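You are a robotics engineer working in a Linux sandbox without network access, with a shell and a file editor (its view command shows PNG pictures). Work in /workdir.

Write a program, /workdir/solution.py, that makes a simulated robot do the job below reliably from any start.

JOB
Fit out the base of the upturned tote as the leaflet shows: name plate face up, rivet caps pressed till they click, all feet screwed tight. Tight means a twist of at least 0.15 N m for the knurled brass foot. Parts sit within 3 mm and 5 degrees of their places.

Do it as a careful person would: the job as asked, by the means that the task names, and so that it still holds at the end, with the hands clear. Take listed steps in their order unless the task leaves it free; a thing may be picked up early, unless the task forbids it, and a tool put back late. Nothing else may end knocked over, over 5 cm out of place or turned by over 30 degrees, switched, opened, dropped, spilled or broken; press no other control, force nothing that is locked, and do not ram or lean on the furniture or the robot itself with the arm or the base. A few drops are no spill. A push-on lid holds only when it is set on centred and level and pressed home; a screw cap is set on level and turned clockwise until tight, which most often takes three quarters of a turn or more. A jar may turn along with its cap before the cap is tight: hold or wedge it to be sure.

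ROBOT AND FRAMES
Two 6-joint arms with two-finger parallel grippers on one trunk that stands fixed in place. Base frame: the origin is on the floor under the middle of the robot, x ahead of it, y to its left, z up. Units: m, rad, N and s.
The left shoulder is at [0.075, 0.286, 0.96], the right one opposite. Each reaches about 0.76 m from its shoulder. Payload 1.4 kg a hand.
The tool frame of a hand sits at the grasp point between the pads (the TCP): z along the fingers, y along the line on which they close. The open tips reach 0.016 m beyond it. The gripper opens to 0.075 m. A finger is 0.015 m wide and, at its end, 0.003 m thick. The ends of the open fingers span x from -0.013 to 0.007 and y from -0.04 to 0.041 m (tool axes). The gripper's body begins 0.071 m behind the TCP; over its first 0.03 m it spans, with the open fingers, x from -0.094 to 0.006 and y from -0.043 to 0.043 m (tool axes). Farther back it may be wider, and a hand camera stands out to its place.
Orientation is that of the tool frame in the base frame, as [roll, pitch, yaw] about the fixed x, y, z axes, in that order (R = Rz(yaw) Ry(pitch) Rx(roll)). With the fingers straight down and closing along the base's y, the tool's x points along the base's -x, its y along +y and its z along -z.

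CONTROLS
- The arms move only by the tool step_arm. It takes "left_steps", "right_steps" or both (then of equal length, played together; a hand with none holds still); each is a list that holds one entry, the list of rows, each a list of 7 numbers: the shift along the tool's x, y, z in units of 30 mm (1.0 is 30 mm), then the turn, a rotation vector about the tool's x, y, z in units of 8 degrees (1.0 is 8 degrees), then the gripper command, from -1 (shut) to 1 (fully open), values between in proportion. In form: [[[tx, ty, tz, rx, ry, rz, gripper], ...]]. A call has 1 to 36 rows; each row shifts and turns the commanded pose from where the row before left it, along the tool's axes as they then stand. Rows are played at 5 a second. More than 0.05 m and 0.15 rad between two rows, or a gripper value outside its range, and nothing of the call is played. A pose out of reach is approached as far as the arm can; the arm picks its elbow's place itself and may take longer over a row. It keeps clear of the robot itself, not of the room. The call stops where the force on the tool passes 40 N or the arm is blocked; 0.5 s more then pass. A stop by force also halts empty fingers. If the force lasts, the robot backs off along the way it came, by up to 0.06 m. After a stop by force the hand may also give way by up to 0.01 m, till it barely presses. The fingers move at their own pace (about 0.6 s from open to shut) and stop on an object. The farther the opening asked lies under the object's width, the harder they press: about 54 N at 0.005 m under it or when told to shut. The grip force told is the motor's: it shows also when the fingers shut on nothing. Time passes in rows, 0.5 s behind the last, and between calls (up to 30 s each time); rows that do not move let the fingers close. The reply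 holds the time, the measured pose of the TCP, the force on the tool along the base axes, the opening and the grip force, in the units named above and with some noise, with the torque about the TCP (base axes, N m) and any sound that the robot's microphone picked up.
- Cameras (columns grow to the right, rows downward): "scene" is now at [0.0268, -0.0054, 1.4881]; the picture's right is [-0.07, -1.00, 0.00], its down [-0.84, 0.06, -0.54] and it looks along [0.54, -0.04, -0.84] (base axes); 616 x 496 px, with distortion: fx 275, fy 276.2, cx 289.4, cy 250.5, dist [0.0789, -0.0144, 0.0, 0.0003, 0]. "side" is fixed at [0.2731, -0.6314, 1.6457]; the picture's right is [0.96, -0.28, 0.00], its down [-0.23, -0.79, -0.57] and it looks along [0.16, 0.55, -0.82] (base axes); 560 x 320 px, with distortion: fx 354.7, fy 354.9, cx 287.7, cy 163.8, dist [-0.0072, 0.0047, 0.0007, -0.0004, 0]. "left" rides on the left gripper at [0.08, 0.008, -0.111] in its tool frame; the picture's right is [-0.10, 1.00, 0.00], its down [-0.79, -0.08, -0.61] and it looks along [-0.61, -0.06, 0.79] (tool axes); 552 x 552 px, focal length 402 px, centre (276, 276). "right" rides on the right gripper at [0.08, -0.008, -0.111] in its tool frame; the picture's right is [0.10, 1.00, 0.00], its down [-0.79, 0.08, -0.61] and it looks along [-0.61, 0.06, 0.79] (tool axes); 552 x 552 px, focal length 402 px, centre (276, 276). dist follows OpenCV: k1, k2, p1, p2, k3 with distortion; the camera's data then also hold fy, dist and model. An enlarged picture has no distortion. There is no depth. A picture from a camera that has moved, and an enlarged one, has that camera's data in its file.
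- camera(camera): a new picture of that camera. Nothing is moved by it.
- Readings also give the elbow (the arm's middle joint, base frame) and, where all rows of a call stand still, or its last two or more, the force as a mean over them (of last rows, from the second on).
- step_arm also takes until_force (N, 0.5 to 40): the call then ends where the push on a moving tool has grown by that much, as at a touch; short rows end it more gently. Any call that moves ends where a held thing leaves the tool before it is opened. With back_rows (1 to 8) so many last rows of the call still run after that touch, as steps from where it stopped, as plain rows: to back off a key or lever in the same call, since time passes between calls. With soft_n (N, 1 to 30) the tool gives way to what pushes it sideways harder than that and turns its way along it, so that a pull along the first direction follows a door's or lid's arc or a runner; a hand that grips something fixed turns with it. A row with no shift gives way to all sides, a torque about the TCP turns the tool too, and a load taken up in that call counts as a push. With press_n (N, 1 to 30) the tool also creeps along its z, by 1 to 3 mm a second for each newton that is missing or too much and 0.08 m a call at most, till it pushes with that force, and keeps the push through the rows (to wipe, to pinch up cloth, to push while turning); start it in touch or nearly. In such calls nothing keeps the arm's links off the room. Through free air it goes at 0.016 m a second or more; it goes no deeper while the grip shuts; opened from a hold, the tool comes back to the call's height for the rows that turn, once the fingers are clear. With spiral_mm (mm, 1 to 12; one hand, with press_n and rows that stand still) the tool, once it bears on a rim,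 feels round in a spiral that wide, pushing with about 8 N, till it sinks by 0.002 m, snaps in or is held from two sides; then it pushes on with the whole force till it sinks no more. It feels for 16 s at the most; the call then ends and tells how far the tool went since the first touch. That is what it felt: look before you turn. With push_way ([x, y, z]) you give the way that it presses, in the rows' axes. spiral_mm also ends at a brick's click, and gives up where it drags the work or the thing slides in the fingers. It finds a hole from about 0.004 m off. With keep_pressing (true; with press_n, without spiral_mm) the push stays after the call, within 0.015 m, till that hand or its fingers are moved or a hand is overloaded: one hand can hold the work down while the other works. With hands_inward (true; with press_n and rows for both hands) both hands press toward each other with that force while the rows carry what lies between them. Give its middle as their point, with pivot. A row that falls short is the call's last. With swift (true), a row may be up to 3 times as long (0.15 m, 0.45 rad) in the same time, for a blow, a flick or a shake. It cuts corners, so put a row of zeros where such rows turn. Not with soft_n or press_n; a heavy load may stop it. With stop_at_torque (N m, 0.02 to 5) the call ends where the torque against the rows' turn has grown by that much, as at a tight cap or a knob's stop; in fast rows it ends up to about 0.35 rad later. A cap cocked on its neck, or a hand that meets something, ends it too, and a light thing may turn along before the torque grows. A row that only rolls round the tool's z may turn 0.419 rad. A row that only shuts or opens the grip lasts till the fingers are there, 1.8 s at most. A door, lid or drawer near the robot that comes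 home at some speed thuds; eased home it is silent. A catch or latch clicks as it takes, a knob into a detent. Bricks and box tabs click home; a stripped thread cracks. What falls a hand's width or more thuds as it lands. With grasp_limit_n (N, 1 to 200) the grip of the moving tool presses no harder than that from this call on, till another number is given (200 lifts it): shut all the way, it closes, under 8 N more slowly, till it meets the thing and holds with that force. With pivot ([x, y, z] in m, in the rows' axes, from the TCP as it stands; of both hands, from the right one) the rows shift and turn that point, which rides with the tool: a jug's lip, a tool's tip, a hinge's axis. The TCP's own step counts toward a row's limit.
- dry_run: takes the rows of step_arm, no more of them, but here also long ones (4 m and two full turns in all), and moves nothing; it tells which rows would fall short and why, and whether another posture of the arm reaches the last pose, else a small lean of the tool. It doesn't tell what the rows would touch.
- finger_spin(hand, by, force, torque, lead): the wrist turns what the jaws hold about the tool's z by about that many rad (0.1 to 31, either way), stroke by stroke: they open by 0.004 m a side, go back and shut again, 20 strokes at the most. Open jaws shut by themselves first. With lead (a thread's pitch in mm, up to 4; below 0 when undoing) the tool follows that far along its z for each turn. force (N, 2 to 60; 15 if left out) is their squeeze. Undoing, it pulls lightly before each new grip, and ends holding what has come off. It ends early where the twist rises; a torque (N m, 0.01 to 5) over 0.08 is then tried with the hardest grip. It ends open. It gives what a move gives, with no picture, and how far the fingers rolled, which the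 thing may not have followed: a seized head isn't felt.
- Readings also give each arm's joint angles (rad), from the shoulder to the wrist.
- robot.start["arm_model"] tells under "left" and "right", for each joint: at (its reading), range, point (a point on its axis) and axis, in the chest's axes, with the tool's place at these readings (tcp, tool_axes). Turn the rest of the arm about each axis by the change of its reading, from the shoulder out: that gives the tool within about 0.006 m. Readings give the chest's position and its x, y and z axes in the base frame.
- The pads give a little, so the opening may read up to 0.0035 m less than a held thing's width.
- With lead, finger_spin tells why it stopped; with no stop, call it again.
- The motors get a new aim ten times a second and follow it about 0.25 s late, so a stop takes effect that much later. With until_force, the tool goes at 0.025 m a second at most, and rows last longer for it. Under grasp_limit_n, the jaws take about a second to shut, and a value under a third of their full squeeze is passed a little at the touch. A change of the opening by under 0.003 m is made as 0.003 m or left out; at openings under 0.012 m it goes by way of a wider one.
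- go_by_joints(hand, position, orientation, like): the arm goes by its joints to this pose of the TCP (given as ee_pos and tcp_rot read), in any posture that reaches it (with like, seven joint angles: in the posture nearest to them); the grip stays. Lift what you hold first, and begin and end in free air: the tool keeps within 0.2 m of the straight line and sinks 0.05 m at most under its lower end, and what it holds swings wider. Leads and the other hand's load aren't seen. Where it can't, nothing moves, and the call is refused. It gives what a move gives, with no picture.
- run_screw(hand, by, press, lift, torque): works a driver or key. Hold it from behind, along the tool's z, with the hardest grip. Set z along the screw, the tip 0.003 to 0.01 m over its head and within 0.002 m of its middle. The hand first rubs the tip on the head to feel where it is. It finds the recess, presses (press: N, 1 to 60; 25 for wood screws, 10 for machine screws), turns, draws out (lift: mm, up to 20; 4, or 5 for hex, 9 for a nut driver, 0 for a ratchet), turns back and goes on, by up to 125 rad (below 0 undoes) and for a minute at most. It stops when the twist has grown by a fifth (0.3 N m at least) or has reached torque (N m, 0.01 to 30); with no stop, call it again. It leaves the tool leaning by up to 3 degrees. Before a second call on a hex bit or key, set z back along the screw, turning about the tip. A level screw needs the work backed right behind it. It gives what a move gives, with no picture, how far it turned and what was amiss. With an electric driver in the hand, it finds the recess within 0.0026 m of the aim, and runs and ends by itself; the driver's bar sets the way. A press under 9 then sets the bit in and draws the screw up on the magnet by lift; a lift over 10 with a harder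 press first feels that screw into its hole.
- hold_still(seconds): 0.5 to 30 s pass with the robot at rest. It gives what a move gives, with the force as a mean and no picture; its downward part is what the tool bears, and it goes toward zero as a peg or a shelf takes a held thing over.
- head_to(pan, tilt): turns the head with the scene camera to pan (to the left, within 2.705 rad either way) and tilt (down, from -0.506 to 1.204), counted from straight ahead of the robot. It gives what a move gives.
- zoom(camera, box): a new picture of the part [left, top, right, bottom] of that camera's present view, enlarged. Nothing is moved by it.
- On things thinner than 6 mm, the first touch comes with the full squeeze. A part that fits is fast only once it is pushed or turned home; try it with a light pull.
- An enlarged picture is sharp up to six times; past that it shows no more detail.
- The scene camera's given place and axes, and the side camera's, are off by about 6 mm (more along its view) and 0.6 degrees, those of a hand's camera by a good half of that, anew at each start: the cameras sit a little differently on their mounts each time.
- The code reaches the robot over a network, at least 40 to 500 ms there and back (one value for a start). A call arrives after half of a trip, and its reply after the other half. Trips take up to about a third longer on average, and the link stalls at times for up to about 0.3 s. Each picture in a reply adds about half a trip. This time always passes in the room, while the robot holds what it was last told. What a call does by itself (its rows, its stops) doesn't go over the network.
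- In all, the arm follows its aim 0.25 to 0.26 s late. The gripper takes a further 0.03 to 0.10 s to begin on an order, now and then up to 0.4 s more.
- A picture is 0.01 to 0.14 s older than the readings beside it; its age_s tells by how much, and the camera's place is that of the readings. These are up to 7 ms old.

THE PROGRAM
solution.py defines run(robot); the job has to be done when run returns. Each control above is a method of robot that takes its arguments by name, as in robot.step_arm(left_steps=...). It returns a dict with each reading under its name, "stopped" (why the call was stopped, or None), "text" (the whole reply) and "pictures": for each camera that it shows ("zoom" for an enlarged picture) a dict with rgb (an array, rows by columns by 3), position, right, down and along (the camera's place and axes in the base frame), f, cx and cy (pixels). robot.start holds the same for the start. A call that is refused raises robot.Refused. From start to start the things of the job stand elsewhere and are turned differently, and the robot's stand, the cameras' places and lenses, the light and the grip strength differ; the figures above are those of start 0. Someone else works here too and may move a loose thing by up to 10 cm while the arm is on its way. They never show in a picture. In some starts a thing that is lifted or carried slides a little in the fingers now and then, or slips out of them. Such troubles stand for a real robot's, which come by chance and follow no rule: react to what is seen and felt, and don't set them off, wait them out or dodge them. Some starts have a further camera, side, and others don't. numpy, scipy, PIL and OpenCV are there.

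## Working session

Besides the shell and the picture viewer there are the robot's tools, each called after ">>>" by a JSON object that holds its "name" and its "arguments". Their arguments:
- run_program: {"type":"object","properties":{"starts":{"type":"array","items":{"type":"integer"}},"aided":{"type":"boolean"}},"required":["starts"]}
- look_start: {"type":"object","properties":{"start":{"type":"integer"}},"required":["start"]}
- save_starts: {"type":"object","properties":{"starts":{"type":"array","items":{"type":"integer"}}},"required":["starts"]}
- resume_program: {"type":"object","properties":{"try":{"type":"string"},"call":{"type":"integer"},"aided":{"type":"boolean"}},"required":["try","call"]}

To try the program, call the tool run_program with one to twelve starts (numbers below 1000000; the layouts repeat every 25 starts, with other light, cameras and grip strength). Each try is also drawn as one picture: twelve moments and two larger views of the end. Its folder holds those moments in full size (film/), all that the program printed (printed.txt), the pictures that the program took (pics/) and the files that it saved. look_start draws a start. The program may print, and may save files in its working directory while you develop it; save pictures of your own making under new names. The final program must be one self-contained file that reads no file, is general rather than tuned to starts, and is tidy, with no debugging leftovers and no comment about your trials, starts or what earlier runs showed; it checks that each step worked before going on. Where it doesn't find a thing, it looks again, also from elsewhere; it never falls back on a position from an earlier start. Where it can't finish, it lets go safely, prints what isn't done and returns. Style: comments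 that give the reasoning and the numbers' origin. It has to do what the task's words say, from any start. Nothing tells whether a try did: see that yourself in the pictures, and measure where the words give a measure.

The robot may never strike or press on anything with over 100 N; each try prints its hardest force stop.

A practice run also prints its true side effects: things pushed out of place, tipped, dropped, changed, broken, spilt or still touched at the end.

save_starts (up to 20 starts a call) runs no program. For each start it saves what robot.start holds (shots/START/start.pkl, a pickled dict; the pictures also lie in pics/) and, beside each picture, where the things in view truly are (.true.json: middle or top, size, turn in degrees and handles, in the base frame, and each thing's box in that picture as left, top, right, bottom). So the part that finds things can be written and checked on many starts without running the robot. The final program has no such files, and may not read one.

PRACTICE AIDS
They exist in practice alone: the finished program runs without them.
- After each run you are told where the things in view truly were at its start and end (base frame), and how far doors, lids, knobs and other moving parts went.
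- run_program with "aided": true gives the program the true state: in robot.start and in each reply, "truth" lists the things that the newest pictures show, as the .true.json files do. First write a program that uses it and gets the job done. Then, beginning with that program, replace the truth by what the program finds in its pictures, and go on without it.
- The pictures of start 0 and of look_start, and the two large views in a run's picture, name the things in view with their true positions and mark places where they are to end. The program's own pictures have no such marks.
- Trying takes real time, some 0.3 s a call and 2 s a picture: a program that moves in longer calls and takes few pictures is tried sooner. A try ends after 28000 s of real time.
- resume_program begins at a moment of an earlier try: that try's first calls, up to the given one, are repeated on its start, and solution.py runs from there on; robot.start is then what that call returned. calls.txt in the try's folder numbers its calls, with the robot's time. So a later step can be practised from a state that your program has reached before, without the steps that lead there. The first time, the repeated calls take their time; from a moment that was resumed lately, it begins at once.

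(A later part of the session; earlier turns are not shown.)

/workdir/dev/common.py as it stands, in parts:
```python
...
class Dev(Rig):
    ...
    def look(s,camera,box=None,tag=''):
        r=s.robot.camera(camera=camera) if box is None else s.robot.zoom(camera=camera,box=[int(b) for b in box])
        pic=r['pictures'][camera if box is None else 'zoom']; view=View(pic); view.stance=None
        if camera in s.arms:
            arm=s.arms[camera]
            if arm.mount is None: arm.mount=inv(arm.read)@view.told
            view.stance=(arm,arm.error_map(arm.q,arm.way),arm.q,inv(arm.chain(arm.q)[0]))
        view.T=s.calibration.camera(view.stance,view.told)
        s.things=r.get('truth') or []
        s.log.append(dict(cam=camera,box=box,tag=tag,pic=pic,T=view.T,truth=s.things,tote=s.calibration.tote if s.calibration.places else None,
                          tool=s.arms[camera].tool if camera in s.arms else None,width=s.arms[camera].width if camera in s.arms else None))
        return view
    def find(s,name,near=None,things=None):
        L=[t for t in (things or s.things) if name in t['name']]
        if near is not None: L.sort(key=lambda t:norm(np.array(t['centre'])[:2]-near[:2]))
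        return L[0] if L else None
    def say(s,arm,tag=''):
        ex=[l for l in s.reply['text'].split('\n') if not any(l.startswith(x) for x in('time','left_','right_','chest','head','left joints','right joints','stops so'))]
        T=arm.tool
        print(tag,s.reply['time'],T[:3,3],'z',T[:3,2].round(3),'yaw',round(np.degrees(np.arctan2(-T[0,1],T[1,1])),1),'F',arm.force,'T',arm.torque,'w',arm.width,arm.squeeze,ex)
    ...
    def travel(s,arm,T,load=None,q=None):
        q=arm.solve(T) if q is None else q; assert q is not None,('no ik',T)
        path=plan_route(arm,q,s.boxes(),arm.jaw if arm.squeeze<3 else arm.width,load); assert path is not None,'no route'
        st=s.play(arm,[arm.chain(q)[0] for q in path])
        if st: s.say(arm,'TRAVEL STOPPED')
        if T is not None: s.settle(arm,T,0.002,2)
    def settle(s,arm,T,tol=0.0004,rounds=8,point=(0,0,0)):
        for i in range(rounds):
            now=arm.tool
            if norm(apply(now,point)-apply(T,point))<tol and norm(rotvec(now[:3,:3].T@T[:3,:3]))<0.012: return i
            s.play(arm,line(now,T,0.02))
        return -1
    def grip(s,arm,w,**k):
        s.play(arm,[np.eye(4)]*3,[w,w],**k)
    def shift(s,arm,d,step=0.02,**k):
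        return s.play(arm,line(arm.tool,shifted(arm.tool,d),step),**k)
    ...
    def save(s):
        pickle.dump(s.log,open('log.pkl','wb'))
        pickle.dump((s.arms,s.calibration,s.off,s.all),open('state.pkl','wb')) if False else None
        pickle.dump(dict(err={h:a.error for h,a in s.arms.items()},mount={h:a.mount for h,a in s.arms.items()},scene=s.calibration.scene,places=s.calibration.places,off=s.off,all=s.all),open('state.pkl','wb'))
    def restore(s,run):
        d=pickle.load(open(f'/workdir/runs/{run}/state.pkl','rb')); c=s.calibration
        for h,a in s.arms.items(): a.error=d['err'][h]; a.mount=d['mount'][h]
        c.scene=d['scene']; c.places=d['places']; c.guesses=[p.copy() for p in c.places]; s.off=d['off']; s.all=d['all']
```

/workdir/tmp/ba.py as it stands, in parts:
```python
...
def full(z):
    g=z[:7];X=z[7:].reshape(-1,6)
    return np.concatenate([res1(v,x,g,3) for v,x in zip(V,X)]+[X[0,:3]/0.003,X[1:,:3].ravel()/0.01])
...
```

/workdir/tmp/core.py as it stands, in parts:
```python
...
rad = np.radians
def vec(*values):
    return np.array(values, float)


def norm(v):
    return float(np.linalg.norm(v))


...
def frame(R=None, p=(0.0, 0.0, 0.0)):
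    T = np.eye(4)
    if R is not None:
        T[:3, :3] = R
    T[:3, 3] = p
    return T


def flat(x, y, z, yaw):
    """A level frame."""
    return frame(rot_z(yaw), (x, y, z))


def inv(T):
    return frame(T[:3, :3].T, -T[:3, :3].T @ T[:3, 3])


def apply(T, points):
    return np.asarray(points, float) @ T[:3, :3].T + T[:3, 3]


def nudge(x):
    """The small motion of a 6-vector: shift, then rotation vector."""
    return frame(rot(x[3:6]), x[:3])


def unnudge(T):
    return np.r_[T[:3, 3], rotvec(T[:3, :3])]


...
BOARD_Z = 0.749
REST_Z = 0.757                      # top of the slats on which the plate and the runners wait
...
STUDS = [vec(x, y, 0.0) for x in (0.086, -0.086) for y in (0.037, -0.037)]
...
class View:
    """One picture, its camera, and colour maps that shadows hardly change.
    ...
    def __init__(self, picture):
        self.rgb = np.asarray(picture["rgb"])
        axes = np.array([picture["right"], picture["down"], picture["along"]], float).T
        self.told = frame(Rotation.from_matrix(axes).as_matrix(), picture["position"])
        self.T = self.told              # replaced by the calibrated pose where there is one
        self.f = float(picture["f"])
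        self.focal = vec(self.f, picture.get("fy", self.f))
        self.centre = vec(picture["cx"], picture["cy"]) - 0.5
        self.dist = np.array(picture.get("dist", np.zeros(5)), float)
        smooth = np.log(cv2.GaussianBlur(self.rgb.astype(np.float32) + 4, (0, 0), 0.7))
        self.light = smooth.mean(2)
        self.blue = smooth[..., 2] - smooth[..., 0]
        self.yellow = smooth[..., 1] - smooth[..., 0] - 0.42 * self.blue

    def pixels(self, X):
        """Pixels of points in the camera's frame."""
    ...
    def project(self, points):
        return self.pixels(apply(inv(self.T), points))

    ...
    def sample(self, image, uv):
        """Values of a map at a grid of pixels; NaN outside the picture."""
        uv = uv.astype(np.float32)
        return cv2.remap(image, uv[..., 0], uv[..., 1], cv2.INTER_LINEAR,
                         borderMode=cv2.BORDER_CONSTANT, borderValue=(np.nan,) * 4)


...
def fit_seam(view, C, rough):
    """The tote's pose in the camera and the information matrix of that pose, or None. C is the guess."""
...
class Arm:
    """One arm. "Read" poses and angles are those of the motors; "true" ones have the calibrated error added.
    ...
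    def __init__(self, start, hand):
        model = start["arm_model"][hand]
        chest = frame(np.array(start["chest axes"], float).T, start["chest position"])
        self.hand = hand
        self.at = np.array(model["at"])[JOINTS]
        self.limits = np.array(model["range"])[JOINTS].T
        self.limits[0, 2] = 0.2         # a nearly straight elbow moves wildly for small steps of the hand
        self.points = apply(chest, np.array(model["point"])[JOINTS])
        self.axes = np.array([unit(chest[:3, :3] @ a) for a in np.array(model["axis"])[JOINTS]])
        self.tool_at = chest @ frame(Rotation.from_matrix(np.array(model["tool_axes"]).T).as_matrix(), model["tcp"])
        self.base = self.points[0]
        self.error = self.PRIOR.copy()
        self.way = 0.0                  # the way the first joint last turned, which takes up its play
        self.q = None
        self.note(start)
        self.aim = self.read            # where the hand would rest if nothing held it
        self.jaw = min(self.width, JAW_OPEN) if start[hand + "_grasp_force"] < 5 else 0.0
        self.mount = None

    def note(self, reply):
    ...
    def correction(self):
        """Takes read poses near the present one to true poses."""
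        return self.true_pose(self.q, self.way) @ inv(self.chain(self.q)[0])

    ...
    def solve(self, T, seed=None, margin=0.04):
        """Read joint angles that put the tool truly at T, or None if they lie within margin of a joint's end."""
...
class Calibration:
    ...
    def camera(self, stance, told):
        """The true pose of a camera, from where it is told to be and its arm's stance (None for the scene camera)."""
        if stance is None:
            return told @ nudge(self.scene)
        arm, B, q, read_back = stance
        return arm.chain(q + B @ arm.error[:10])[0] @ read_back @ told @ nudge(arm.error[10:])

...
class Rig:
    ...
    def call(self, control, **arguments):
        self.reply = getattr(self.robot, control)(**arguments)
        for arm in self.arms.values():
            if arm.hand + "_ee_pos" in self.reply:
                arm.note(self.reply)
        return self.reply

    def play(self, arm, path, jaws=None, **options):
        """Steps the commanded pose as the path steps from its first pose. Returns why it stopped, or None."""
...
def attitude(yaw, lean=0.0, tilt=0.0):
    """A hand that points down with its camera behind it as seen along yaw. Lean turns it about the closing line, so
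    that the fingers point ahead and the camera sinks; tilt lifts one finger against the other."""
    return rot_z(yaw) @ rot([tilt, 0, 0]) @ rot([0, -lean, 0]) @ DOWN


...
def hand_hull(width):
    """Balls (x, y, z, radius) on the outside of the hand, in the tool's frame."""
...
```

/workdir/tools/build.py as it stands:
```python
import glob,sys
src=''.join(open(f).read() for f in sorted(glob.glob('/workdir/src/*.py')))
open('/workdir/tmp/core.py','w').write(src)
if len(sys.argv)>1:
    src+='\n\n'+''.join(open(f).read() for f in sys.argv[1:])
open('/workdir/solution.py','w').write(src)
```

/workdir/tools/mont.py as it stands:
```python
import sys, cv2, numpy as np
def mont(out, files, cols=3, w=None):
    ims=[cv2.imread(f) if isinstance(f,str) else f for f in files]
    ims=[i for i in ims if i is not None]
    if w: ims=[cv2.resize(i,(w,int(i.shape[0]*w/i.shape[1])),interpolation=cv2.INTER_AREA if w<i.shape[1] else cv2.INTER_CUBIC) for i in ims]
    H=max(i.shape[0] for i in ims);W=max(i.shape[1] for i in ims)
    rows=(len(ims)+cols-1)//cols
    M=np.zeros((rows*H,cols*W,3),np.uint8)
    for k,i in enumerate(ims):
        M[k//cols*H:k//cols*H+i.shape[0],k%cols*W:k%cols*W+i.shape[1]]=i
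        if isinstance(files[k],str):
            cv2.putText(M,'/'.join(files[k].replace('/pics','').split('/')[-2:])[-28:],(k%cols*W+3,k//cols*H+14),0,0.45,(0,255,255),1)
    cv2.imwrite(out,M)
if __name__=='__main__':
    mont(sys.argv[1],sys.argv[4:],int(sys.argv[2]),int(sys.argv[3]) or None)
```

```bash
cd /workdir; head -5 runs/012_start5/printed.txt | cut -c1-250; cat > tmp/qz.py <<'E'
import sys,pickle; sys.path.insert(0,'/workdir/tmp')
from core import *
np.set_printoptions(precision=2,suppress=True,linewidth=200)
st=pickle.load(open('shots/10/start.pkl','rb'))
a=Arm(st,'right'); a.error[:]=0
L=[l for l in pickle.load(open('runs/006_start10/log.pkl','rb')) if l['cam']=='right']
Q=[];QI=[];prev=None
for l in L:
    a.note(l['state']); v=View(l['pic'])
    if a.mount is None: a.mount=inv(a.read)@v.told
    tool=v.told@inv(a.mount)
    q=a.solve(tool,a.q,-1)
    if l['tag']=='small': print('dq read',(a.q-Q[-1])*1e3,'dq ik',(q-QI[-1])*1e3,'cam-vs-read',unnudge(inv(a.read)@tool)*1e3)
    Q.append(a.q);QI.append(q)
Q=np.array(Q);QI=np.array(QI)
for j in range(6):
    f=np.linspace(0.0003,0.003,20000)
    for X in (Q,QI):
        p=np.abs(np.exp(2j*np.pi*X[:,j][None]/f[:,None]).mean(1)); p[np.abs(0.001/f-np.round(0.001/f))<0.01]=0
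        print(j,f[p.argmax()]*1e3,p.max().round(2),end='   ')
    print()
E
python3 tmp/qz.py
```

```text
scene only [ 0.4088 -0.1721  3.1112] [0.404, -0.175, 0.818]
left 9 [ 0.22  0.35 -2.66 -3.81 -1.13 -1.75  0.04  0.29  0.5  -0.08] [ 0.4  3.9 -2.5] [0.19 0.2  0.31] place [ 0.4187 -0.1798  3.1024] 3
right 79 [-1.43  0.45 -0.86 -1.85 -1.13 -0.33  0.   -0.03  0.67 -0.1 ] [ 1.8 -1.7  4.5] [0.28 0.25 0.16] place [ 0.4199 -0.1775  3.0952] 7
off [ 0.0179  0.0021  0.      0.      0.     -0.0115]
touch 89.8 [ 0.3606 -0.1741  0.8901] z [-0.001  0.008 -1.   ] yaw 22.3 F [-0.2 -0.1 -0.3] T [ 0.02  0.   -0.02] w 0.0197 0.0 ["stopped in row 8 (right hand): the force on the tool changed by as much as was asked; the commanded pose now lies on the ro
dq read [ -5.  19. -31.  15.   0.   0.] dq ik [ -3.31  15.93 -23.86  10.83   0.54   0.13] cam-vs-read [-0.9   0.45 -0.15  0.28 -1.66  1.39]
dq read [  3. -14.  34. -14.   0.   3.] dq ik [  2.97 -11.98  34.66 -11.81  -0.16   3.91] cam-vs-read [-0.96  0.12  0.27  0.13  0.03 -0.06]
dq read [  2.   4. -12.   7.  -2.   7.] dq ik [  3.9    2.89 -17.98   7.93  -2.94   5.77] cam-vs-read [-0.    1.17 -1.03 -3.65 -1.63 -1.35]
dq read [-3. -7. 19. -5.  0. -7.] dq ik [ -6.97 -10.82  29.61  -7.89   0.51  -6.54] cam-vs-read [-0.97 -0.63 -0.71 -1.86 -2.44  2.5 ]
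dq read [-8.  0.  0.  0. -6. -7.] dq ik [-8.2   1.71 -1.33 -0.02 -4.98 -8.21] cam-vs-read [-0.52  0.68  0.01  0.87 -0.41  0.63]
dq read [ 5. -9. 11.  0.  2.  2.] dq ik [  4.7  -10.57  12.52  -0.47   0.24   2.34] cam-vs-read [-0.15  0.5   0.06  0.47 -0.72  1.34]
dq read [10.  0.  0. -3.  0. 10.] dq ik [13.09  1.21 -1.   -2.65  1.02 11.64] cam-vs-read [-0.42  1.1   0.16  1.    0.27  1.43]
dq read [-14.  -5.   5.   0.  -3. -12.] dq ik [-16.13  -5.14   5.95  -0.5   -3.15 -13.69] cam-vs-read [-0.38  0.33  0.01  0.14  0.76  1.39]
dq read [-1.  0.  0. -3.  0.  0.] dq ik [-1.1   1.41 -3.66  0.49  0.33 -0.46] cam-vs-read [-0.82  0.36  0.19  0.97 -0.24  0.01]
dq read [ 7. -8. 14. -7.  0.  5.] dq ik [ 6.12 -9.18 15.95 -7.36  0.06  6.24] cam-vs-read [-0.49  0.02  0.22  0.24 -0.8   0.17]
dq read [ 7.  1. -3.  3.  0.  7.] dq ik [ 7.59  2.06 -6.96  2.87 -0.34  6.55] cam-vs-read [-0.83  0.73 -0.1  -0.77 -3.07  1.26]
dq read [ -4. -12.  22.  -9.   2.  -5.] dq ik [ -5.38 -11.98  23.98  -6.85   0.92  -5.25] cam-vs-read [-0.8   0.03  0.01  0.83  1.    1.11]
dq read [-2.  0. -2.  7.  0.  0.] dq ik [-0.24 -0.29 -2.04  6.63 -0.17  0.06] cam-vs-read [ 0.13  1.64  0.34 -0.67  0.67  0.23]
dq read [  0. -17.  21.  -3.   0.   0.] dq ik [  0.07 -17.75  21.53  -3.01   0.1   -0.5 ] cam-vs-read [ 0.29  1.73  0.1  -1.35  1.01 -0.09]
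dq read [ 9.  0.  0. -2.  0.  7.] dq ik [ 7.22  0.64 -0.5  -1.35 -0.23  6.76] cam-vs-read [ 0.17  1.62  0.21 -0.98  0.73  1.34]
dq read [-13.   0.   0.   0.   0. -14.] dq ik [-11.61   0.15   0.31   0.22  -0.26 -13.18] cam-vs-read [ 0.23  1.43  0.23 -0.71  1.92  0.44]
0 2.3422471123556177 0.46   0 0.33037651882594127 0.56   
1 2.342382119105955 0.48   1 0.7167658382919145 0.44   
2 1.7451122556127805 0.59   2 1.588774438721936 0.44   
3 2.34103205160258 0.52   3 0.7740087004350217 0.43   
4 2.1551277563878193 0.6   4 1.6213110655532776 0.45   
5 2.341977098854943 0.68   5 0.5808140407020351 0.44   
```

```bash
cd /workdir; ls runs/012_start5/pics | tail -4; python3 tools/mont.py tmp/a.png 2 552 $(ls runs/012_start5/pics/*.png | tail -2); grep -c . runs/012_start5/calls.txt; tail -8 runs/012_start5/calls.txt | cut -c1-200
```

```text
222_right.json
222_right.png
223_zoom.json
223_zoom.png
194
187 223.7 s step_arm
188 224.4 s step_arm
189 225.2 s step_arm
190 226.0 s step_arm
191 226.8 s step_arm
192 227.5 s step_arm
193 227.6 s camera
194 227.7 s zoom
```

View /workdir/tmp/a.png

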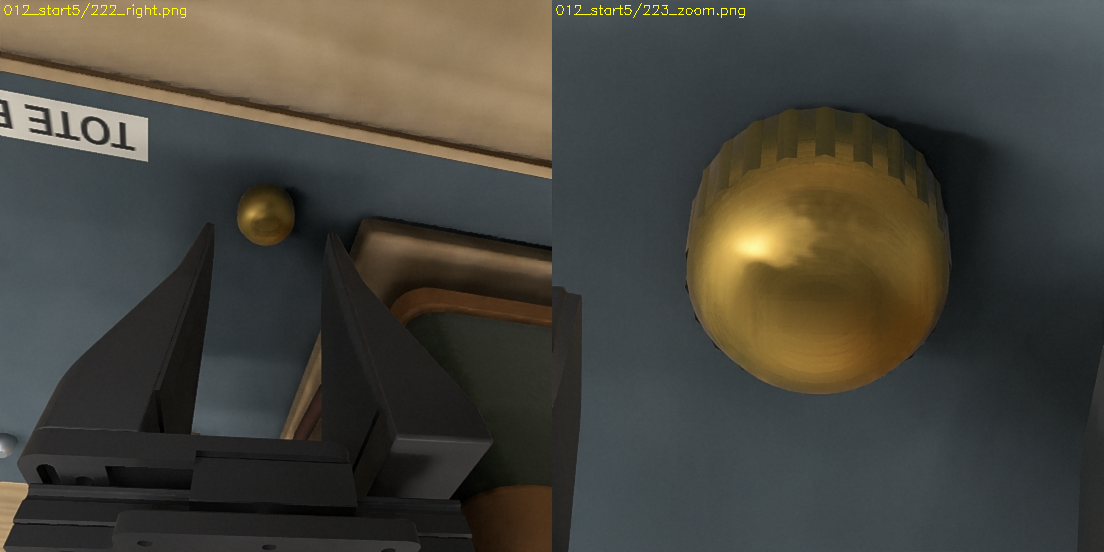

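```bash
cd /workdir; python3 - <<'E'
s=open('src/d_arm.py').read()
s=s.replace("""        self.mount = None
""","""        self.mount = inv(self.read) @ View(start["pictures"][hand]).told if hand in start["pictures"] else None
""")
open('src/d_arm.py','w').write(s)
E
python3 tools/build.py; cat > tmp/col.py <<'E'
import sys,pickle,json,glob; sys.path.insert(0,'/workdir/tmp')
from core import *
np.set_printoptions(precision=2,suppress=True,linewidth=200)
for s in range(12):
    d=pickle.load(open(f'shots/{s}/start.pkl','rb'))
    for cam in ('scene','left','right'):
        v=View(d['pictures'][cam]); th=json.load(open(glob.glob(f'shots/{s}/pics/*_{cam}.true.json')[0]))['things']
        out=''
        F=np.dstack([v.blue,v.yellow,v.light])
        m=(v.blue>np.percentile(v.blue,93))
        for name in ('bag','runner','plate','foot'):
            for t in th:
                if name in t['name']:
                    p=np.array(t['centre'])+(0,0,0.056*(name=='bag'))
                    u,w=v.project(p).round().astype(int)
                    if 2<u<v.rgb.shape[1]-2 and 2<w<v.rgb.shape[0]-2: out+=f" {name} {np.median(F[w-1:w+2,u-1:u+2].reshape(-1,3),0)}"; break
        if cam!='scene': out+=f" finger {np.median(F[400:450,80:130].reshape(-1,3),0)} {np.median(F[400:450,430:480].reshape(-1,3),0)}"
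        else:
            u,w=v.project(vec(0.05,0.1,0.9)).round().astype(int); out+=f" deck {np.median(F[w-9:w+9,u-9:u+9].reshape(-1,3),0)}"
        print(s,cam[0],out)
E
python3 tmp/col.py
```

```text
0 s  bag [-0.8  0.   5. ] runner [ 0.06 -0.02  3.74] plate [-0.46  0.07  4.91] foot [-0.78  0.13  4.91] deck [ 0.05 -0.02  4.11]
0 l  bag [-0.72  0.03  5.22] runner [-0.03 -0.    4.16] plate [0.24 0.05 4.93] foot [-0.4   0.04  4.96] finger [-0.03  0.01  3.83] [0.1  0.01 3.95]
0 r  plate [-0.86  0.15  4.9 ] foot [0.12 0.04 4.56] finger [-0.04 -0.    4.01] [-0.15 -0.    3.6 ]
1 s  bag [-0.73  0.02  4.94] runner [-0.37 -0.1   4.21] plate [-0.76  0.16  4.77] foot [-0.49  0.11  4.97] deck [0.08 0.   4.21]
1 l  runner [-0.49 -0.12  4.41] foot [-1.    0.17  4.53] finger [-0.04 -0.02  3.6 ] [-0.01 -0.01  3.71]
1 r  plate [-0.22  0.    3.74] foot [-0.58  0.01  5.15] finger [-0.12 -0.01  3.73] [ 0.04 -0.01  3.7 ]
2 s  bag [-0.66 -0.03  5.12] runner [-0.32 -0.14  4.37] plate [-0.52  0.08  4.75] foot [-0.68 -0.02  5.1 ] deck [ 0.11 -0.04  4.29]
2 l  runner [0.26 0.   4.64] foot [-0.81 -0.03  4.42] finger [-0.02 -0.02  3.86] [ 0.   -0.03  3.98]
2 r  bag [0.12 0.   4.05] plate [0.29 0.03 4.96] foot [-0.56 -0.01  5.18] finger [ 0.13 -0.02  3.96] [ 0.11 -0.03  4.01]
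3 s  bag [-0.57 -0.    5.09] runner [-0.08 -0.08  4.31] plate [-0.45  0.1   4.96] foot [0.22 0.06 4.54] deck [ 0.24 -0.01  4.15]
3 l  bag [-0.49  0.06  5.35] runner [-0.37 -0.13  4.62] plate [0.26 0.03 5.11] foot [0.28 0.04 4.98] finger [ 0.03 -0.01  4.  ] [ 0.1  -0.01  4.26]
3 r  plate [ 0.05 -0.01  4.07] foot [-0.03 -0.01  4.03] finger [ 0.15 -0.01  4.18] [ 0.12 -0.01  3.81]
4 s  bag [-0.78 -0.02  5.11] runner [-0.44 -0.14  4.37] plate [-0.65  0.07  4.91] foot [-0.42  0.    5.  ] deck [ 0.   -0.04  4.29]
4 l  runner [0.18 0.   4.04] foot [0.18 0.02 4.86] finger [-0.02 -0.01  3.7 ] [-0.01 -0.02  3.85]
4 r  bag [-0.55  0.02  5.3 ] runner [0.27 0.04 4.85] plate [-0.55  0.09  4.46] foot [0.26 0.03 4.92] finger [ 0.08 -0.01  3.89] [ 0.08 -0.02  4.16]
5 s  bag [-0.93 -0.01  4.93] runner [-0.52 -0.13  4.25] plate [-0.81  0.1   4.93] foot [-0.7   0.1   4.36] deck [-0.11 -0.03  4.26]
5 l  runner [0.18 0.05 4.66] foot [0.18 0.04 4.77] finger [-0.08  0.01  3.55] [0.03 0.   3.69]
5 r  bag [-0.2   0.02  3.82] plate [-0.88  0.16  4.99] foot [-0.47  0.02  5.09] finger [-0.23 -0.01  3.85] [-0.15  0.    3.57]
6 s  bag [-0.71  0.02  4.79] runner [-0.3  -0.08  4.15] plate [0.06 0.01 3.63] foot [-0.52  0.13  4.76] deck [0.12 0.01 4.14]
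6 l  bag [-0.13  0.01  3.77] runner [-0.28 -0.09  3.65] foot [0.22 0.05 4.56] finger [-0.12  0.01  3.74] [-0.15 -0.    3.74]
6 r  bag [-0.75 -0.    5.1 ] runner [0.21 0.03 4.3 ] plate [-0.8   0.15  5.05] foot [-0.73 -0.    5.16] finger [-0.14 -0.01  3.91] [ 0.01 -0.01  4.01]
7 s  bag [-0.94 -0.03  4.87] runner [-0.58 -0.15  4.26] plate [-0.84  0.09  4.88] foot [-0.72  0.08  4.74] deck [-0.13 -0.05  4.34]
7 l  runner [-0.37 -0.11  4.46] foot [-0.12  0.    3.76] finger [-0.08  0.02  3.69] [0.01 0.01 3.86]
7 r  bag [-0.81  0.01  5.14] plate [-0.39  0.01  5.28] foot [-0.82  0.16  5.08] finger [-0.02 -0.    3.97] [-0.04 -0.01  4.02]
8 s  bag [-0.81  0.01  5.  ] runner [-0.39 -0.09  4.36] plate [-0.08  0.    4.26] foot [-0.48  0.11  4.88] deck [0.03 0.   4.24]
8 l  runner [-0.26  0.02  3.65] foot [0.16 0.05 4.58] finger [-0.13  0.02  3.45] [-0.01  0.02  3.6 ]
8 r  bag [-0.07  0.03  3.91] plate [0.3  0.08 4.87] foot [-0.22  0.01  3.86] finger [0.15 0.04 3.83] [0.03 0.03 3.65]
9 s  bag [-0.75  0.03  5.2 ] runner [-0.37 -0.08  4.47] plate [-0.51  0.1   4.77] foot [-0.6   0.15  4.95] deck [0.03 0.02 4.43]
9 l  runner [-0.43 -0.09  4.54] foot [-0.94  0.19  4.56] finger [-0.02  0.03  3.67] [0.03 0.02 3.9 ]
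9 r  bag [-0.75  0.02  5.15] runner [-0.54 -0.11  4.39] plate [-0.91  0.18  5.05] foot [-0.8   0.03  5.11] finger [-0.06 -0.01  3.79] [-0.14 -0.    3.74]
10 s  bag [-0.78 -0.    4.92] runner [-0.34 -0.11  4.29] plate [-0.47  0.05  4.57] foot [-0.77 -0.    4.98] deck [ 0.02 -0.02  4.37]
10 l  bag [-0.78  0.01  5.02] runner [-0.45 -0.11  4.41] foot [-0.37  0.03  5.22] finger [-0.13 -0.01  3.68] [-0.02 -0.01  3.77]
10 r  bag [-0.78  0.    5.07] plate [-0.84  0.15  5.06] foot [-0.22 -0.    3.96] finger [-0.15 -0.    3.76] [-0.16 -0.    3.83]
11 s  bag [-0.7   0.01  5.09] runner [-0.4  -0.12  4.41] plate [-0.76  0.13  4.96] foot [-0.51  0.1   5.01] deck [ 0.04 -0.02  4.27]
11 l  runner [-0.42 -0.13  4.65] foot [-0.9   0.16  4.8 ] finger [-0.01 -0.01  3.84] [-0.04 -0.01  3.9 ]
11 r  bag [0.15 0.   3.85] plate [-0.53  0.13  5.08] foot [0.22 0.05 4.73] finger [-0.13  0.01  3.88] [0.01 0.01 3.75]
```

```bash
cd /workdir; cat > src/g_parts.py <<'E'


# ---------------------------------------------------------------------------------------------------------------
# The parts, and fitting their outlines to pictures
# ---------------------------------------------------------------------------------------------------------------
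def ring(radius, z, x=0.0, y=0.0, n=32):
    angles = np.arange(n) * 2 * np.pi / n
    return np.c_[x + radius * np.cos(angles), y + radius * np.sin(angles), np.full(n, z)]


class Kind:
    """A kind of part. Its frame lies in the middle of its underside, with x along its length."""

    def __init__(self, name, corners, colour, spread, holes=(), bore=0.0):
        self.name = name
        self.corners = np.vstack(corners)       # their convex hull is the part's shape
        self.half, self.height = self.corners[:, :2].max(0), self.corners[:, 2].max()
        self.colour, self.spread = vec(*colour), vec(*spread)   # of (blue, yellow)
        self.holes = [vec(x, 0, 0) for x in holes]
        self.bore = bore
        self.round = not holes

    def likeness(self, blue, yellow):
        d = (np.stack([blue, yellow], -1) - self.colour) / self.spread
        return 1 / (1 + (d ** 2).sum(-1) ** 2)


def slab(length, width, thickness, corner):
    return [ring(corner, z, sx * (length / 2 - corner), sy * (width / 2 - corner), 16)
            for sx in (-1, 1) for sy in (-1, 1) for z in (0, thickness)]


FOOT = Kind("foot", [ring(r, z) for r, z in ((0.0107, 0), (0.0107, 0.008), (0.0098, 0.011), (0.0075, 0.014), (0.004, 0.016))],
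            (-1.0, 0.19), (0.75, 0.14), bore=0.0035)
CAP = Kind("cap", [ring(r, z) for r, z in ((0.0067, 0), (0.0067, 0.0075), (0.005, 0.010))], (0.0, 0.0), (0.2, 0.07), bore=0.003)
PLATE = Kind("plate", slab(0.082, 0.024, 0.003, 0.005), (-0.9, 0.17), (0.55, 0.11), (0.031, -0.031), 0.0033)
RUNNER = Kind("runner", slab(0.204, 0.026, 0.005, 0.008), (-0.42, -0.11), (0.3, 0.07), (0.086, -0.086), 0.0037)


def finger_mask(view, M, width):
    """The pixels that the fingers and their rail hide. M: the tool in the camera."""
    mask = np.zeros(view.light.shape, np.uint8)
    balls = hand_hull(round(width, 3))
    solid = balls[(balls[:, 3] == 0) & (balls[:, 2] > -0.06), :3]
    for block in (solid[(solid[:, 1] > 0) & (solid[:, 2] > -0.05)], solid[(solid[:, 1] < 0) & (solid[:, 2] > -0.05)],
                  solid[solid[:, 2] < -0.05]):
        cv2.fillConvexPoly(mask, cv2.convexHull(view.pixels(apply(M, block)).round().astype(np.int32)), 1)
    return cv2.dilate(mask, np.ones((int(view.f / 130) * 2 + 1,) * 2))


def outline(kind, view, C):
    """Points (part's frame) on the part's outline and round its holes, and the way out of the part in the picture."""
    loops = [kind.corners[cv2.convexHull(view.pixels(apply(C, kind.corners)).astype(np.float32), returnPoints=False)[:, 0]]]
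    top = kind.height * (C[:3, 2] @ C[:3, 3] < 0)
    loops += [ring(kind.bore, top, hole[0], n=12) for hole in kind.holes]
    points, normals, rims = [], [], []
    for i, loop in enumerate(loops):
        loop = np.vstack([loop, loop[:1]])
        uv = view.pixels(apply(C, loop))
        steps = np.diff(uv, axis=0)
        length = np.r_[0, np.cumsum(np.linalg.norm(steps, axis=1) + 1e-9)]
        at = (np.arange(n := 12 if i else 48 if kind.round else 120) + 0.5) / n * length[-1]
        k = np.searchsorted(length, at) - 1
        t = ((at - length[k]) / np.diff(length)[k])[:, None]
        depth = apply(C, loop)[:, 2:]
        t = t * depth[k] / (t * depth[k] + (1 - t) * depth[k + 1])      # even in the picture, not on the part
        across = steps[k, ::-1] * (1, -1) / np.diff(length)[k, None]
        outward = np.sign(((uv[k] - uv.mean(0)) * across).sum(1, keepdims=True)) * (-1 if i else 1)
        points.append(loop[k] * (1 - t) + loop[k + 1] * t)
        normals.append(across * outward)
        rims.append(np.full(n, i > 0))
    return np.vstack(points), np.vstack(normals), np.concatenate(rims)


def edge_profiles(kind, view, uv, normals, rims, offsets):
    """How much each place along each normal looks like the part's edge; NaN where it is hidden."""
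    grid = uv[:, None] + offsets[None, :, None] * normals[:, None]
    blur = max(1.0, view.f / 800)
    at = {d: [view.sample(image, grid + d * blur * normals[:, None]) for image in (view.blue, view.yellow, view.light)]
          for d in (-2, -0.7, 0.7, 2)}
    change = np.sqrt(sum((w * (a - b)) ** 2 for w, a, b in zip((1, 3, 0.4), at[-0.7], at[0.7])))
    leaving = kind.likeness(*at[-2][:2]) - kind.likeness(*at[2][:2])
    leaving = np.where(rims[:, None], np.maximum(leaving, 2 * (at[-2][2] - at[2][2])), leaving)    # holes are dark
    return change * np.clip(leaving, 0, 1) + 0 * view.sample(np.where(view.hidden, np.nan, 0).astype(np.float32), grid)


def fit_part(kind, view, T, doubt, reach=0.003):
    """Fits a part near the pose T. Doubt says how far each of shift and turn (part's axes) may be off, and reach how
    far to search. Returns the pose and the share of the visible outline that was found where it should be."""
    C0 = inv(view.T) @ T
    doubt, x, share = np.maximum(doubt, 1e-6), np.zeros(6), 0.0
    for stage, window in enumerate((reach, 0.0015, 0.0008, 0.0005)):
        C = C0 @ nudge(x)
        points, normals, rims = outline(kind, view, C)
        uv, scale = view.pixels(apply(C, points)), view.f / C[2, 3]
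        window = max(window * scale, 2.0)
        offsets = np.linspace(-1.5, 1.5, 61) * window
        profiles = edge_profiles(kind, view, uv, normals, rims, offsets)
        shown = np.isfinite(profiles[:, 27:34]).all(1)
        profiles, expected = np.nan_to_num(profiles), np.zeros(len(uv))
        if stage == 0:                  # first the shift in the picture that suits the whole outline best
            shifts = np.array(list(itertools.product(np.linspace(-window, window, 31), repeat=2)))
            index = np.round(shifts @ normals.T / window * 20 + 30).astype(int)
            soft = np.sqrt(cv2.GaussianBlur(profiles, (7, 1), 0))
            expected = normals @ shifts[soft[np.arange(len(uv)), index].sum(1).argmax()]
            window = max(0.4 * window, 2.0)
        weighted = profiles * np.exp(-0.5 * ((offsets - expected[:, None]) / window) ** 2)
        peak = weighted.argmax(1)
        crest = np.where(np.abs(offsets - offsets[peak, None]) < max(1.5, view.f / 600, 1.1 * (offsets[1] - offsets[0])), profiles, 0) ** 2
        found = (weighted.max(1) > 0.02) & shown
        if found.sum() < 10:
            return T, 0.0
        edges = uv + normals * (crest @ offsets / (crest.sum(1) + 1e-12))[:, None]
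        noise = max(0.0001 * scale, 0.3, 0.15 * window * (stage < 2))

        def misses(x):
            return ((view.pixels(apply(C0 @ nudge(x), points)) - edges) * normals).sum(1)

        x = least_squares(lambda x: np.r_[np.arcsinh(misses(x)[found] / noise) / 2, x / doubt], x, x_scale=doubt, max_nfev=20).x
        share = float((found & (np.abs(misses(x)) < max(0.0004 * scale, 0.7))).sum() / max(shown.sum(), len(uv) / 3))
    return T @ nudge(x), share
E
python3 - <<'E'
s=open('/workdir/src/c_view.py').read()
s=s.replace("""        self.yellow = smooth[..., 1] - smooth[..., 0] - 0.42 * self.blue
""","""        self.yellow = smooth[..., 1] - smooth[..., 0] - 0.42 * self.blue
        self.hidden = np.zeros(self.light.shape, np.uint8)
""")
open('/workdir/src/c_view.py','w').write(s)
s=open('/workdir/dev/common.py').read()
s=s.replace("""        view.T=s.calibration.camera(view.stance,view.told)
""","""        view.T=s.calibration.camera(view.stance,view.told)
        if camera in s.arms: view.hidden=finger_mask(view,inv(arm.camera_in_tool),arm.width)
""")
s=s.replace("tool=s.arms[camera].tool if","M=inv(arm.camera_in_tool) if camera in s.arms else None,tool=s.arms[camera].tool if")
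s+='''
def draw(kind,view,T,img=None,col=(0,255,0),k=1):
    img=cv2.resize(view.rgb[...,::-1],None,fx=k,fy=k,interpolation=cv2.INTER_CUBIC) if img is None else img
    C=inv(view.T)@T
    for u,v in (view.pixels(apply(C,outline(kind,view,C)[0]))+0.5)*k-0.5: cv2.circle(img,(int(u*16),int(v*16)),10,col,-1,cv2.LINE_AA,4)
    return img
def crop(kind,view,T,img,k=1,size=330):
    uv=view.project(apply(T,kind.corners))*k; c=(uv.max(0)+uv.min(0))/2; h=max(np.ptp(uv,axis=0))*0.65
    return cv2.warpAffine(img,np.float32([[size/2/h,0,size/2-c[0]*size/2/h],[0,size/2/h,size/2-c[1]*size/2/h]]),(size,size),flags=cv2.INTER_CUBIC)
'''
open('/workdir/dev/common.py','w').write(s)
E
python3 tools/build.py dev/common.py; cp solution.py tmp/core.py; cat > tmp/fit1.py <<'E'
import sys,pickle; sys.path.insert(0,'/workdir/tmp'); sys.path.insert(0,'/workdir/tools')
from core import *
from mont import mont
ims=[]
L=pickle.load(open('runs/012_start5/log.pkl','rb')); S=pickle.load(open('runs/012_start5/state.pkl','rb'))
for l in L[-2:]:
    v=View(l['pic']); v.T=l['T']; v.hidden=finger_mask(v,inv(v.T)@l['tool'],l['width'])
    T=S['off']@flat(0.27,-0.287,BOARD_Z,0)
    for dz in (0,0.005):
        t0=time.time(); P,sh=fit_part(FOOT,v,T,vec(.01,.01,dz,0,0,0),0.006); print(P[:3,3],sh,time.time()-t0)
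    k=3 if l['box'] is None else 1
    ims.append(crop(FOOT,v,P,draw(FOOT,v,P,k=k),k))
    if l['box'] is None: im=v.rgb[...,::-1].copy(); im[v.hidden>0,2]=120; ims.append(im)
L=pickle.load(open('runs/004_start5/log.pkl','rb'))
for i,kind,T in [(13,PLATE,flat(0.458,-0.329,REST_Z,rad(-91))),(15,CAP,flat(0.464,-0.429,BOARD_Z,0)),(16,CAP,flat(0.464,-0.429,BOARD_Z,0)),(18,CAP,flat(0.314,-0.414,BOARD_Z,0)),(21,RUNNER,flat(0.407,0.172,REST_Z,rad(-91))),(22,RUNNER,flat(0.407,0.172,REST_Z,rad(-91)))]:
    l=L[i]; v=View(l['pic']); h=l['cam']; a=Arm(pickle.load(open('shots/5/start.pkl','rb')),h); a.note(l['state']); a.error=S['err'][h]
    v.T=inv(S['off'])@a.correction@v.told@nudge(a.error[10:]); v.hidden=finger_mask(v,inv(a.camera_in_tool),a.width)
    P,sh=fit_part(kind,v,T,vec(.01,.01,0.005,0.003,0.003,0.05*(not kind.round)),0.01); print(i,unnudge(inv(T)@P),sh)
    k=2 if l['box'] is None else 1
    ims.append(crop(kind,v,P,draw(kind,v,P,k=k),k,500))
mont('tmp/a.png',ims,3,450)
E
python3 tmp/fit1.py
```

```text
[ 0.2843 -0.2892  0.749 ] 0.7291666666666666 0.015633344650268555
[ 0.2823 -0.2893  0.7523] 0.9583333333333334 0.013279914855957031
[ 0.2848 -0.2885  0.749 ] 0.7291666666666666 0.017847299575805664
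[ 0.2808 -0.289   0.755 ] 0.9166666666666666 0.013903379440307617
13 [ 0.0013 -0.0036 -0.     -0.0009  0.0004  0.    ] 0.8515625
15 [-0.0107 -0.0039  0.0101 -0.     -0.0001 -0.    ] 0.7083333333333334
16 [-0.0085 -0.0038  0.0068  0.     -0.0001 -0.    ] 0.75
18 [-0.007  -0.0041  0.0069 -0.     -0.0001 -0.    ] 0.8541666666666666
21 [-0.0017 -0.0012 -0.0029 -0.0011 -0.0004 -0.013 ] 0.7708333333333334
22 [-0.0017  0.0011 -0.0026 -0.0033 -0.0001 -0.008 ] 0.7878787878787878
```

View /workdir/tmp/a.png

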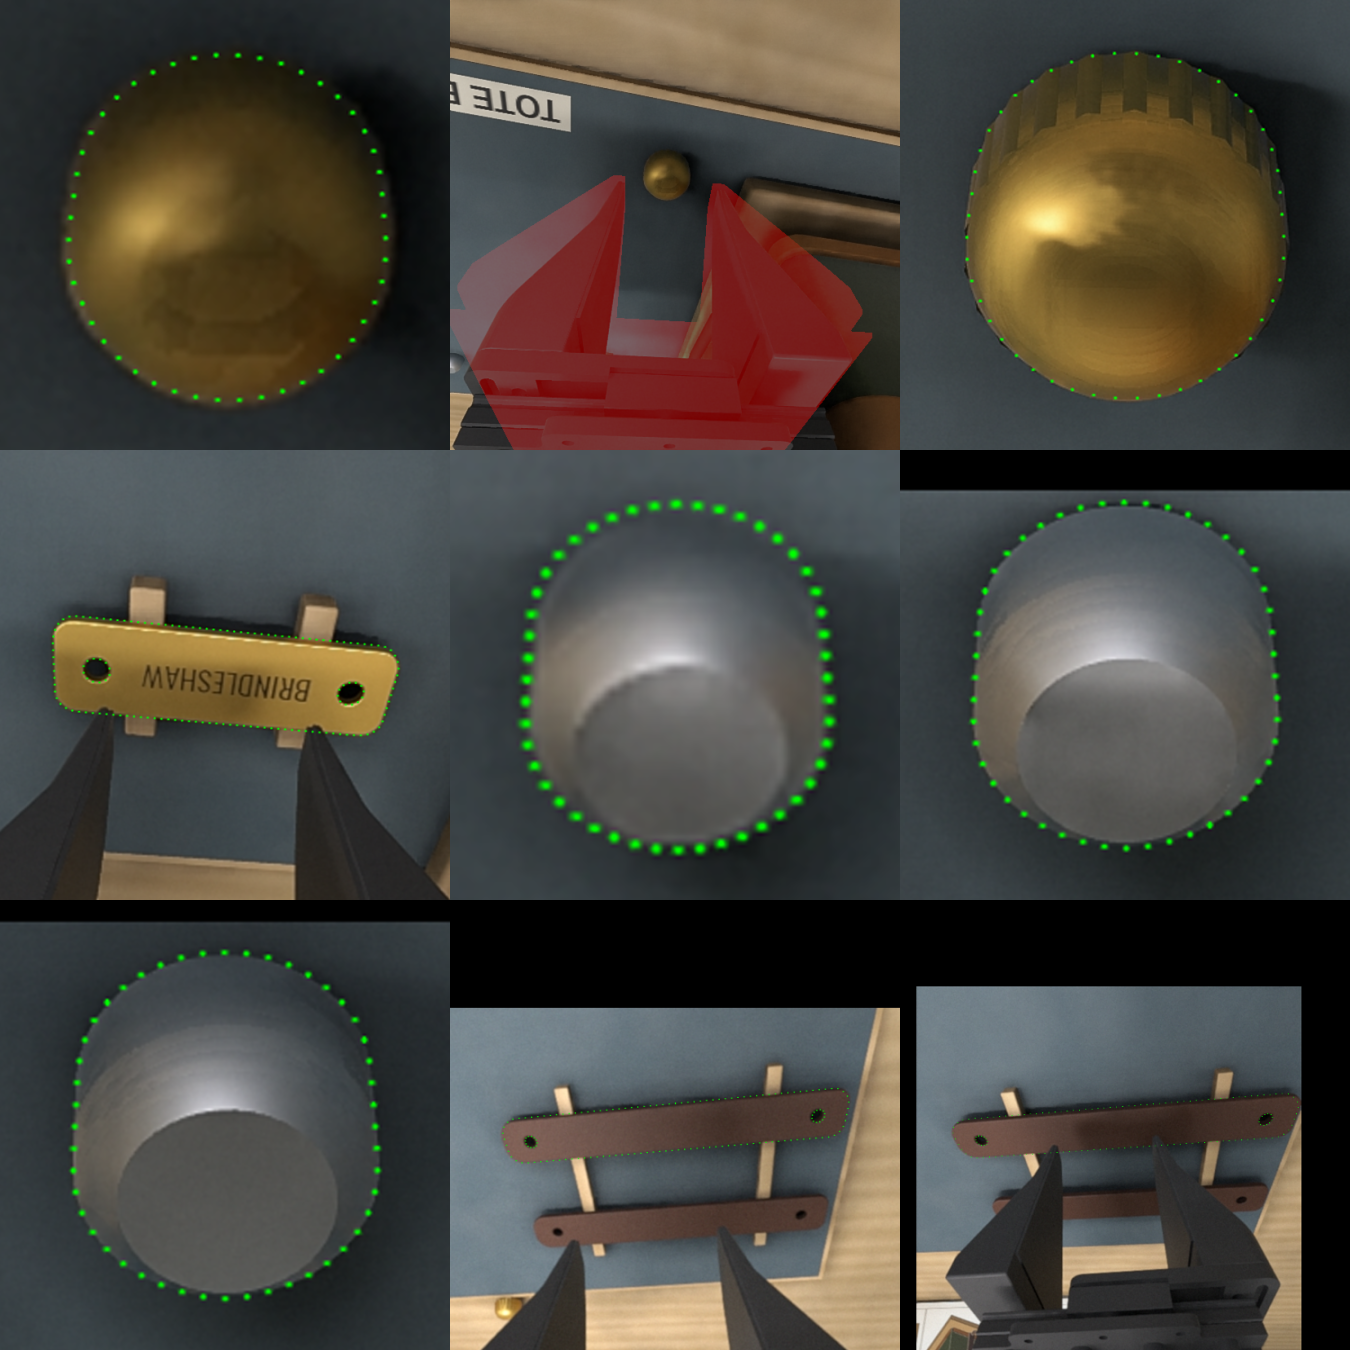

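```bash
cd /workdir; sed -i 's/(0.0107, 0), (0.0107, 0.008), (0.0098, 0.011), (0.0075, 0.014)/(0.011, 0), (0.011, 0.008), (0.0101, 0.011), (0.0077, 0.014)/; s/(0.0067, 0), (0.0067, 0.0075), (0.005, 0.010)/(0.007, 0), (0.007, 0.0075), (0.0052, 0.010)/' src/g_parts.py
cat >> dev/common.py <<'E'
def tr(s,name,near=None):
    t=s.find(name,near); return (t['centre'],t['yaw'],t['tilt'],{k:v for k,v in t.items() if k not in('name','centre','yaw','tilt','size','box')}) if t else None
def in_hand(s,a,kind,G,doubt,tag):
    v=s.look(a.hand,tag=tag); tool=v.T@inv(a.camera_in_tool)
    P,sh=fit_part(kind,v,tool@G,doubt); G2=inv(tool)@P
    cv2.imwrite(f'{tag}.png',draw(kind,v,P,k=2)); print(tag,'in hand',unnudge(inv(G)@G2),sh); return G2,v
E
cat > dev/t2.py <<'E'
def run(robot):
    s=Dev(robot); a=s.arms['right']; a.jaw=0.04
    s.restore('012_start5')
    try:
        v=s.look('right'); T=s.off@flat(0.27,-0.287,BOARD_Z,0)
        P,sh=fit_part(FOOT,v,T,vec(.01,.01,0.003,0,0,0),0.006); print(P[:3,3],sh)
        az=np.arctan2(*(P[:3,3]-a.base)[1::-1]); R=attitude(az); s.grip(a,0.032)
        G=frame(R,P[:3,3]+(0,0,0.016+0.008)); s.settle(a,G,0.0007)
        s.shift(a,(0,0,-0.015),0.003,until_force=4); s.say(a,'touch'); z=a.tool[2,3]
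        G[2,3]=z+0.002; P[2,3]=z-0.016; s.settle(a,G,0.0007); s.say(a,'at')
        s.grip(a,0.0,grasp_limit_n=20); s.say(a,'grip'); H=inv(a.tool)@P
        s.shift(a,(0,0,0.05)); H,v=in_hand(s,a,FOOT,H,vec(.002,.002,.001,0.02,0.02,0),'h1'); print('H',H[:3,3])
        T=s.calibration.tote; stud=min((apply(T,p) for p in STUDS),key=lambda p:norm(p-a.base)); az=np.arctan2(*(stud-a.base)[1::-1]); R=attitude(az)
        def pose(h): return frame(R,stud+(0,0,h)-R@H[:3,3])
        s.travel(a,pose(0.035)); s.settle(a,pose(0.017),0.0006)
        for k in range(2):
            H,v=in_hand(s,a,FOOT,H,vec(.002,.002,.001,0.02,0.02,0),f'h2{k}')
            r=fit_seam(v,inv(v.T)@s.calibration.tote,False); T2=v.T@r[0]; print('seam',unnudge(inv(T)@T2),r[2])
            stud=min((apply(T2,p) for p in STUDS),key=lambda p:norm(p-a.base))
            print('err',apply(a.tool,H[:3,3])-stud); print(s.settle(a,pose(0.0155),0.0005))
        s.shift(a,(0,0,-0.015),0.002,until_force=4); s.say(a,'touch'); print('rel',apply(a.tool,H[:3,3])-stud)
        H,v=in_hand(s,a,FOOT,H,vec(.002,.002,.001,0.02,0.02,0),'h3'); print(tr(s,'foot',stud))
        s.play(a,[np.eye(4)]*6,press_n=6); s.say(a,'press'); print('rel',apply(a.tool,H[:3,3])-stud)
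        H,v=in_hand(s,a,FOOT,H,vec(.002,.002,.001,0.02,0.02,0),'h4'); print(tr(s,'foot',stud))
    finally: s.save()
E
python3 tools/build.py dev/common.py dev/t2.py
```

```text
(no output)
```

>>> {"name": "resume_program", "arguments": {"try": "runs/012_start5", "call": 192, "aided": true}}

```text
start 5: the program ran to its end; ended at 257 s after 33 calls; force stops 0; side effects: ft foot3 is still touched; picture: runs/013_start5/film.png
truly, at the start (base frame, m): upturned tote bag middle [0.404, -0.175, 0.818], turned 178.0 degrees; leather runner middle [0.407, 0.172, 0.759], turned -91.0 degrees; leather runner middle [0.473, 0.171, 0.759], turned -91.0 degrees; brass name plate middle [0.458, -0.329, 0.758], turned -91.0 degrees; rivet cap middle [0.314, -0.414, 0.754], turned -35.0 degrees; rivet cap middle [0.464, -0.429, 0.754], turned 8.0 degrees; knurled brass foot middle [0.304, 0.047, 0.757], turned 173.0 degrees; knurled brass foot middle [0.553, 0.015, 0.752], turned 167.0 degrees; knurled brass foot middle [0.24, -0.13, 0.757], turned 177.0 degrees; knurled brass foot middle [0.27, -0.287, 0.757], turned -133.0 degrees; tote job board middle [0.389, -0.082, 0.748], turned -91.0 degrees
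truly, at the end (base frame, m): upturned tote bag middle [0.404, -0.175, 0.818], turned 178.0 degrees; leather runner middle [0.407, 0.172, 0.759], turned -91.0 degrees; leather runner middle [0.473, 0.171, 0.759], turned -91.0 degrees; brass name plate middle [0.458, -0.329, 0.758], turned -91.0 degrees; rivet cap middle [0.314, -0.414, 0.754], turned -35.0 degrees; rivet cap middle [0.464, -0.429, 0.754], turned 8.0 degrees; knurled brass foot middle [0.304, 0.047, 0.757], turned 173.0 degrees; knurled brass foot middle [0.553, 0.015, 0.752], turned 167.0 degrees; knurled brass foot middle [0.24, -0.13, 0.757], turned 177.0 degrees; knurled brass foot middle [0.318, -0.209, 0.891], turned -123.0 degrees; tote job board middle [0.389, -0.082, 0.748], turned -91.0 degrees
[ 0.2841 -0.2896  0.7485] 0.9583333333333334
touch 234.5 [ 0.2856 -0.2902  0.7644] z [ 0.009 -0.    -1.   ] yaw 2.6 F [ 0.2 -0.1  1.4] T [-0.06  0.01  0.03] w 0.0316 0.0 ["stopped in row 5 (right hand): the force on the tool changed by as much as was asked; the commanded pose now lies on the row's line, as far along as the tool got"]
at 239.1 [ 0.2841 -0.2898  0.7665] z [ 0.002 -0.    -1.   ] yaw 2.8 F [ 3.2  0.1 -1.9] T [0.05 0.05 0.02] w 0.0316 0.2 []
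grip 240.7 [ 0.2841 -0.2908  0.7668] z [ 0.006  0.002 -1.   ] yaw 2.7 F [ 0.28  0.88 -0.19] T [-0.07  0.01  0.01] w 0.0206 19.4 []
h1 in hand [ 0.0003 -0.0008  0.0003 -0.001  -0.0053 -0.    ] 1.0
H [-0.0002  0.0004  0.0181]
h20 in hand [ 0.0001  0.     -0.0004  0.0012  0.0041  0.    ] 0.9259259259259259
seam [ 0.0002 -0.0005  0.0002 -0.0005  0.0018  0.0009] [ True  True  True False]
err [ 0.0003 -0.0006  0.0166]
2
h21 in hand [ 0.0002  0.0001 -0.0003  0.0007  0.0029  0.    ] 0.9230769230769231
seam [-0.     -0.0005  0.0001 -0.0011  0.0023  0.0007] [ True  True  True False]
err [-0.0004  0.0001  0.0156]
0
touch 254.8 [ 0.3313 -0.2102  0.9071] z [ 0.004  0.003 -1.   ] yaw 18.3 F [-1.   0.3 -0.1] T [0.   0.03 0.03] w 0.0206 19.1 ["stopped in row 3 (right hand): the force on the tool changed by as much as was asked; the commanded pose now lies on the row's line, as far along as the tool got"]
rel [-0.0005  0.0005  0.014 ]
h3 in hand [ 0.0001 -0.     -0.0002  0.0015  0.0025  0.    ] 0.9629629629629629
([0.317, -0.208, 0.896], -118.0, 0, {'foot_top_z': [0.888, 0.904]})
press 256.6 [ 0.3324 -0.2107  0.9011] z [ 0.013  0.001 -1.   ] yaw 18.4 F [1.99 0.68 3.56] T [ 0.03 -0.02 -0.05] w 0.0203 17.9 []
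rel [0.0009 0.     0.0078]
h4 in hand [-0.0004 -0.0003  0.0013  0.0009 -0.0067  0.    ] 0.8
([0.318, -0.209, 0.891], -123.0, 0, {'foot_top_z': [0.883, 0.899]})
```

```bash
cd /workdir; tail -3 runs/013_start5/calls.txt; cat > dev/t3.py <<'E'
def run(robot):
    s=Dev(robot); a=s.arms['right']; a.jaw=0.0
    s.restore('012_start5')
    try:
        stud=vec(0.318,-0.209)
        s.say(a,'start')
        for k in range(12):
            s.call('finger_spin',hand='right',by=3.0,force=15,torque=0.25,lead=1.0); s.say(a,'spin')
            s.look('right'); print(tr(s,'foot',stud))
            if 'twist' in s.reply['text'] and k>6: break
    finally: s.save()
E
python3 tools/build.py dev/common.py dev/t3.py
```

```text
223 254.9 s camera
224 256.6 s step_arm
225 256.6 s camera
```

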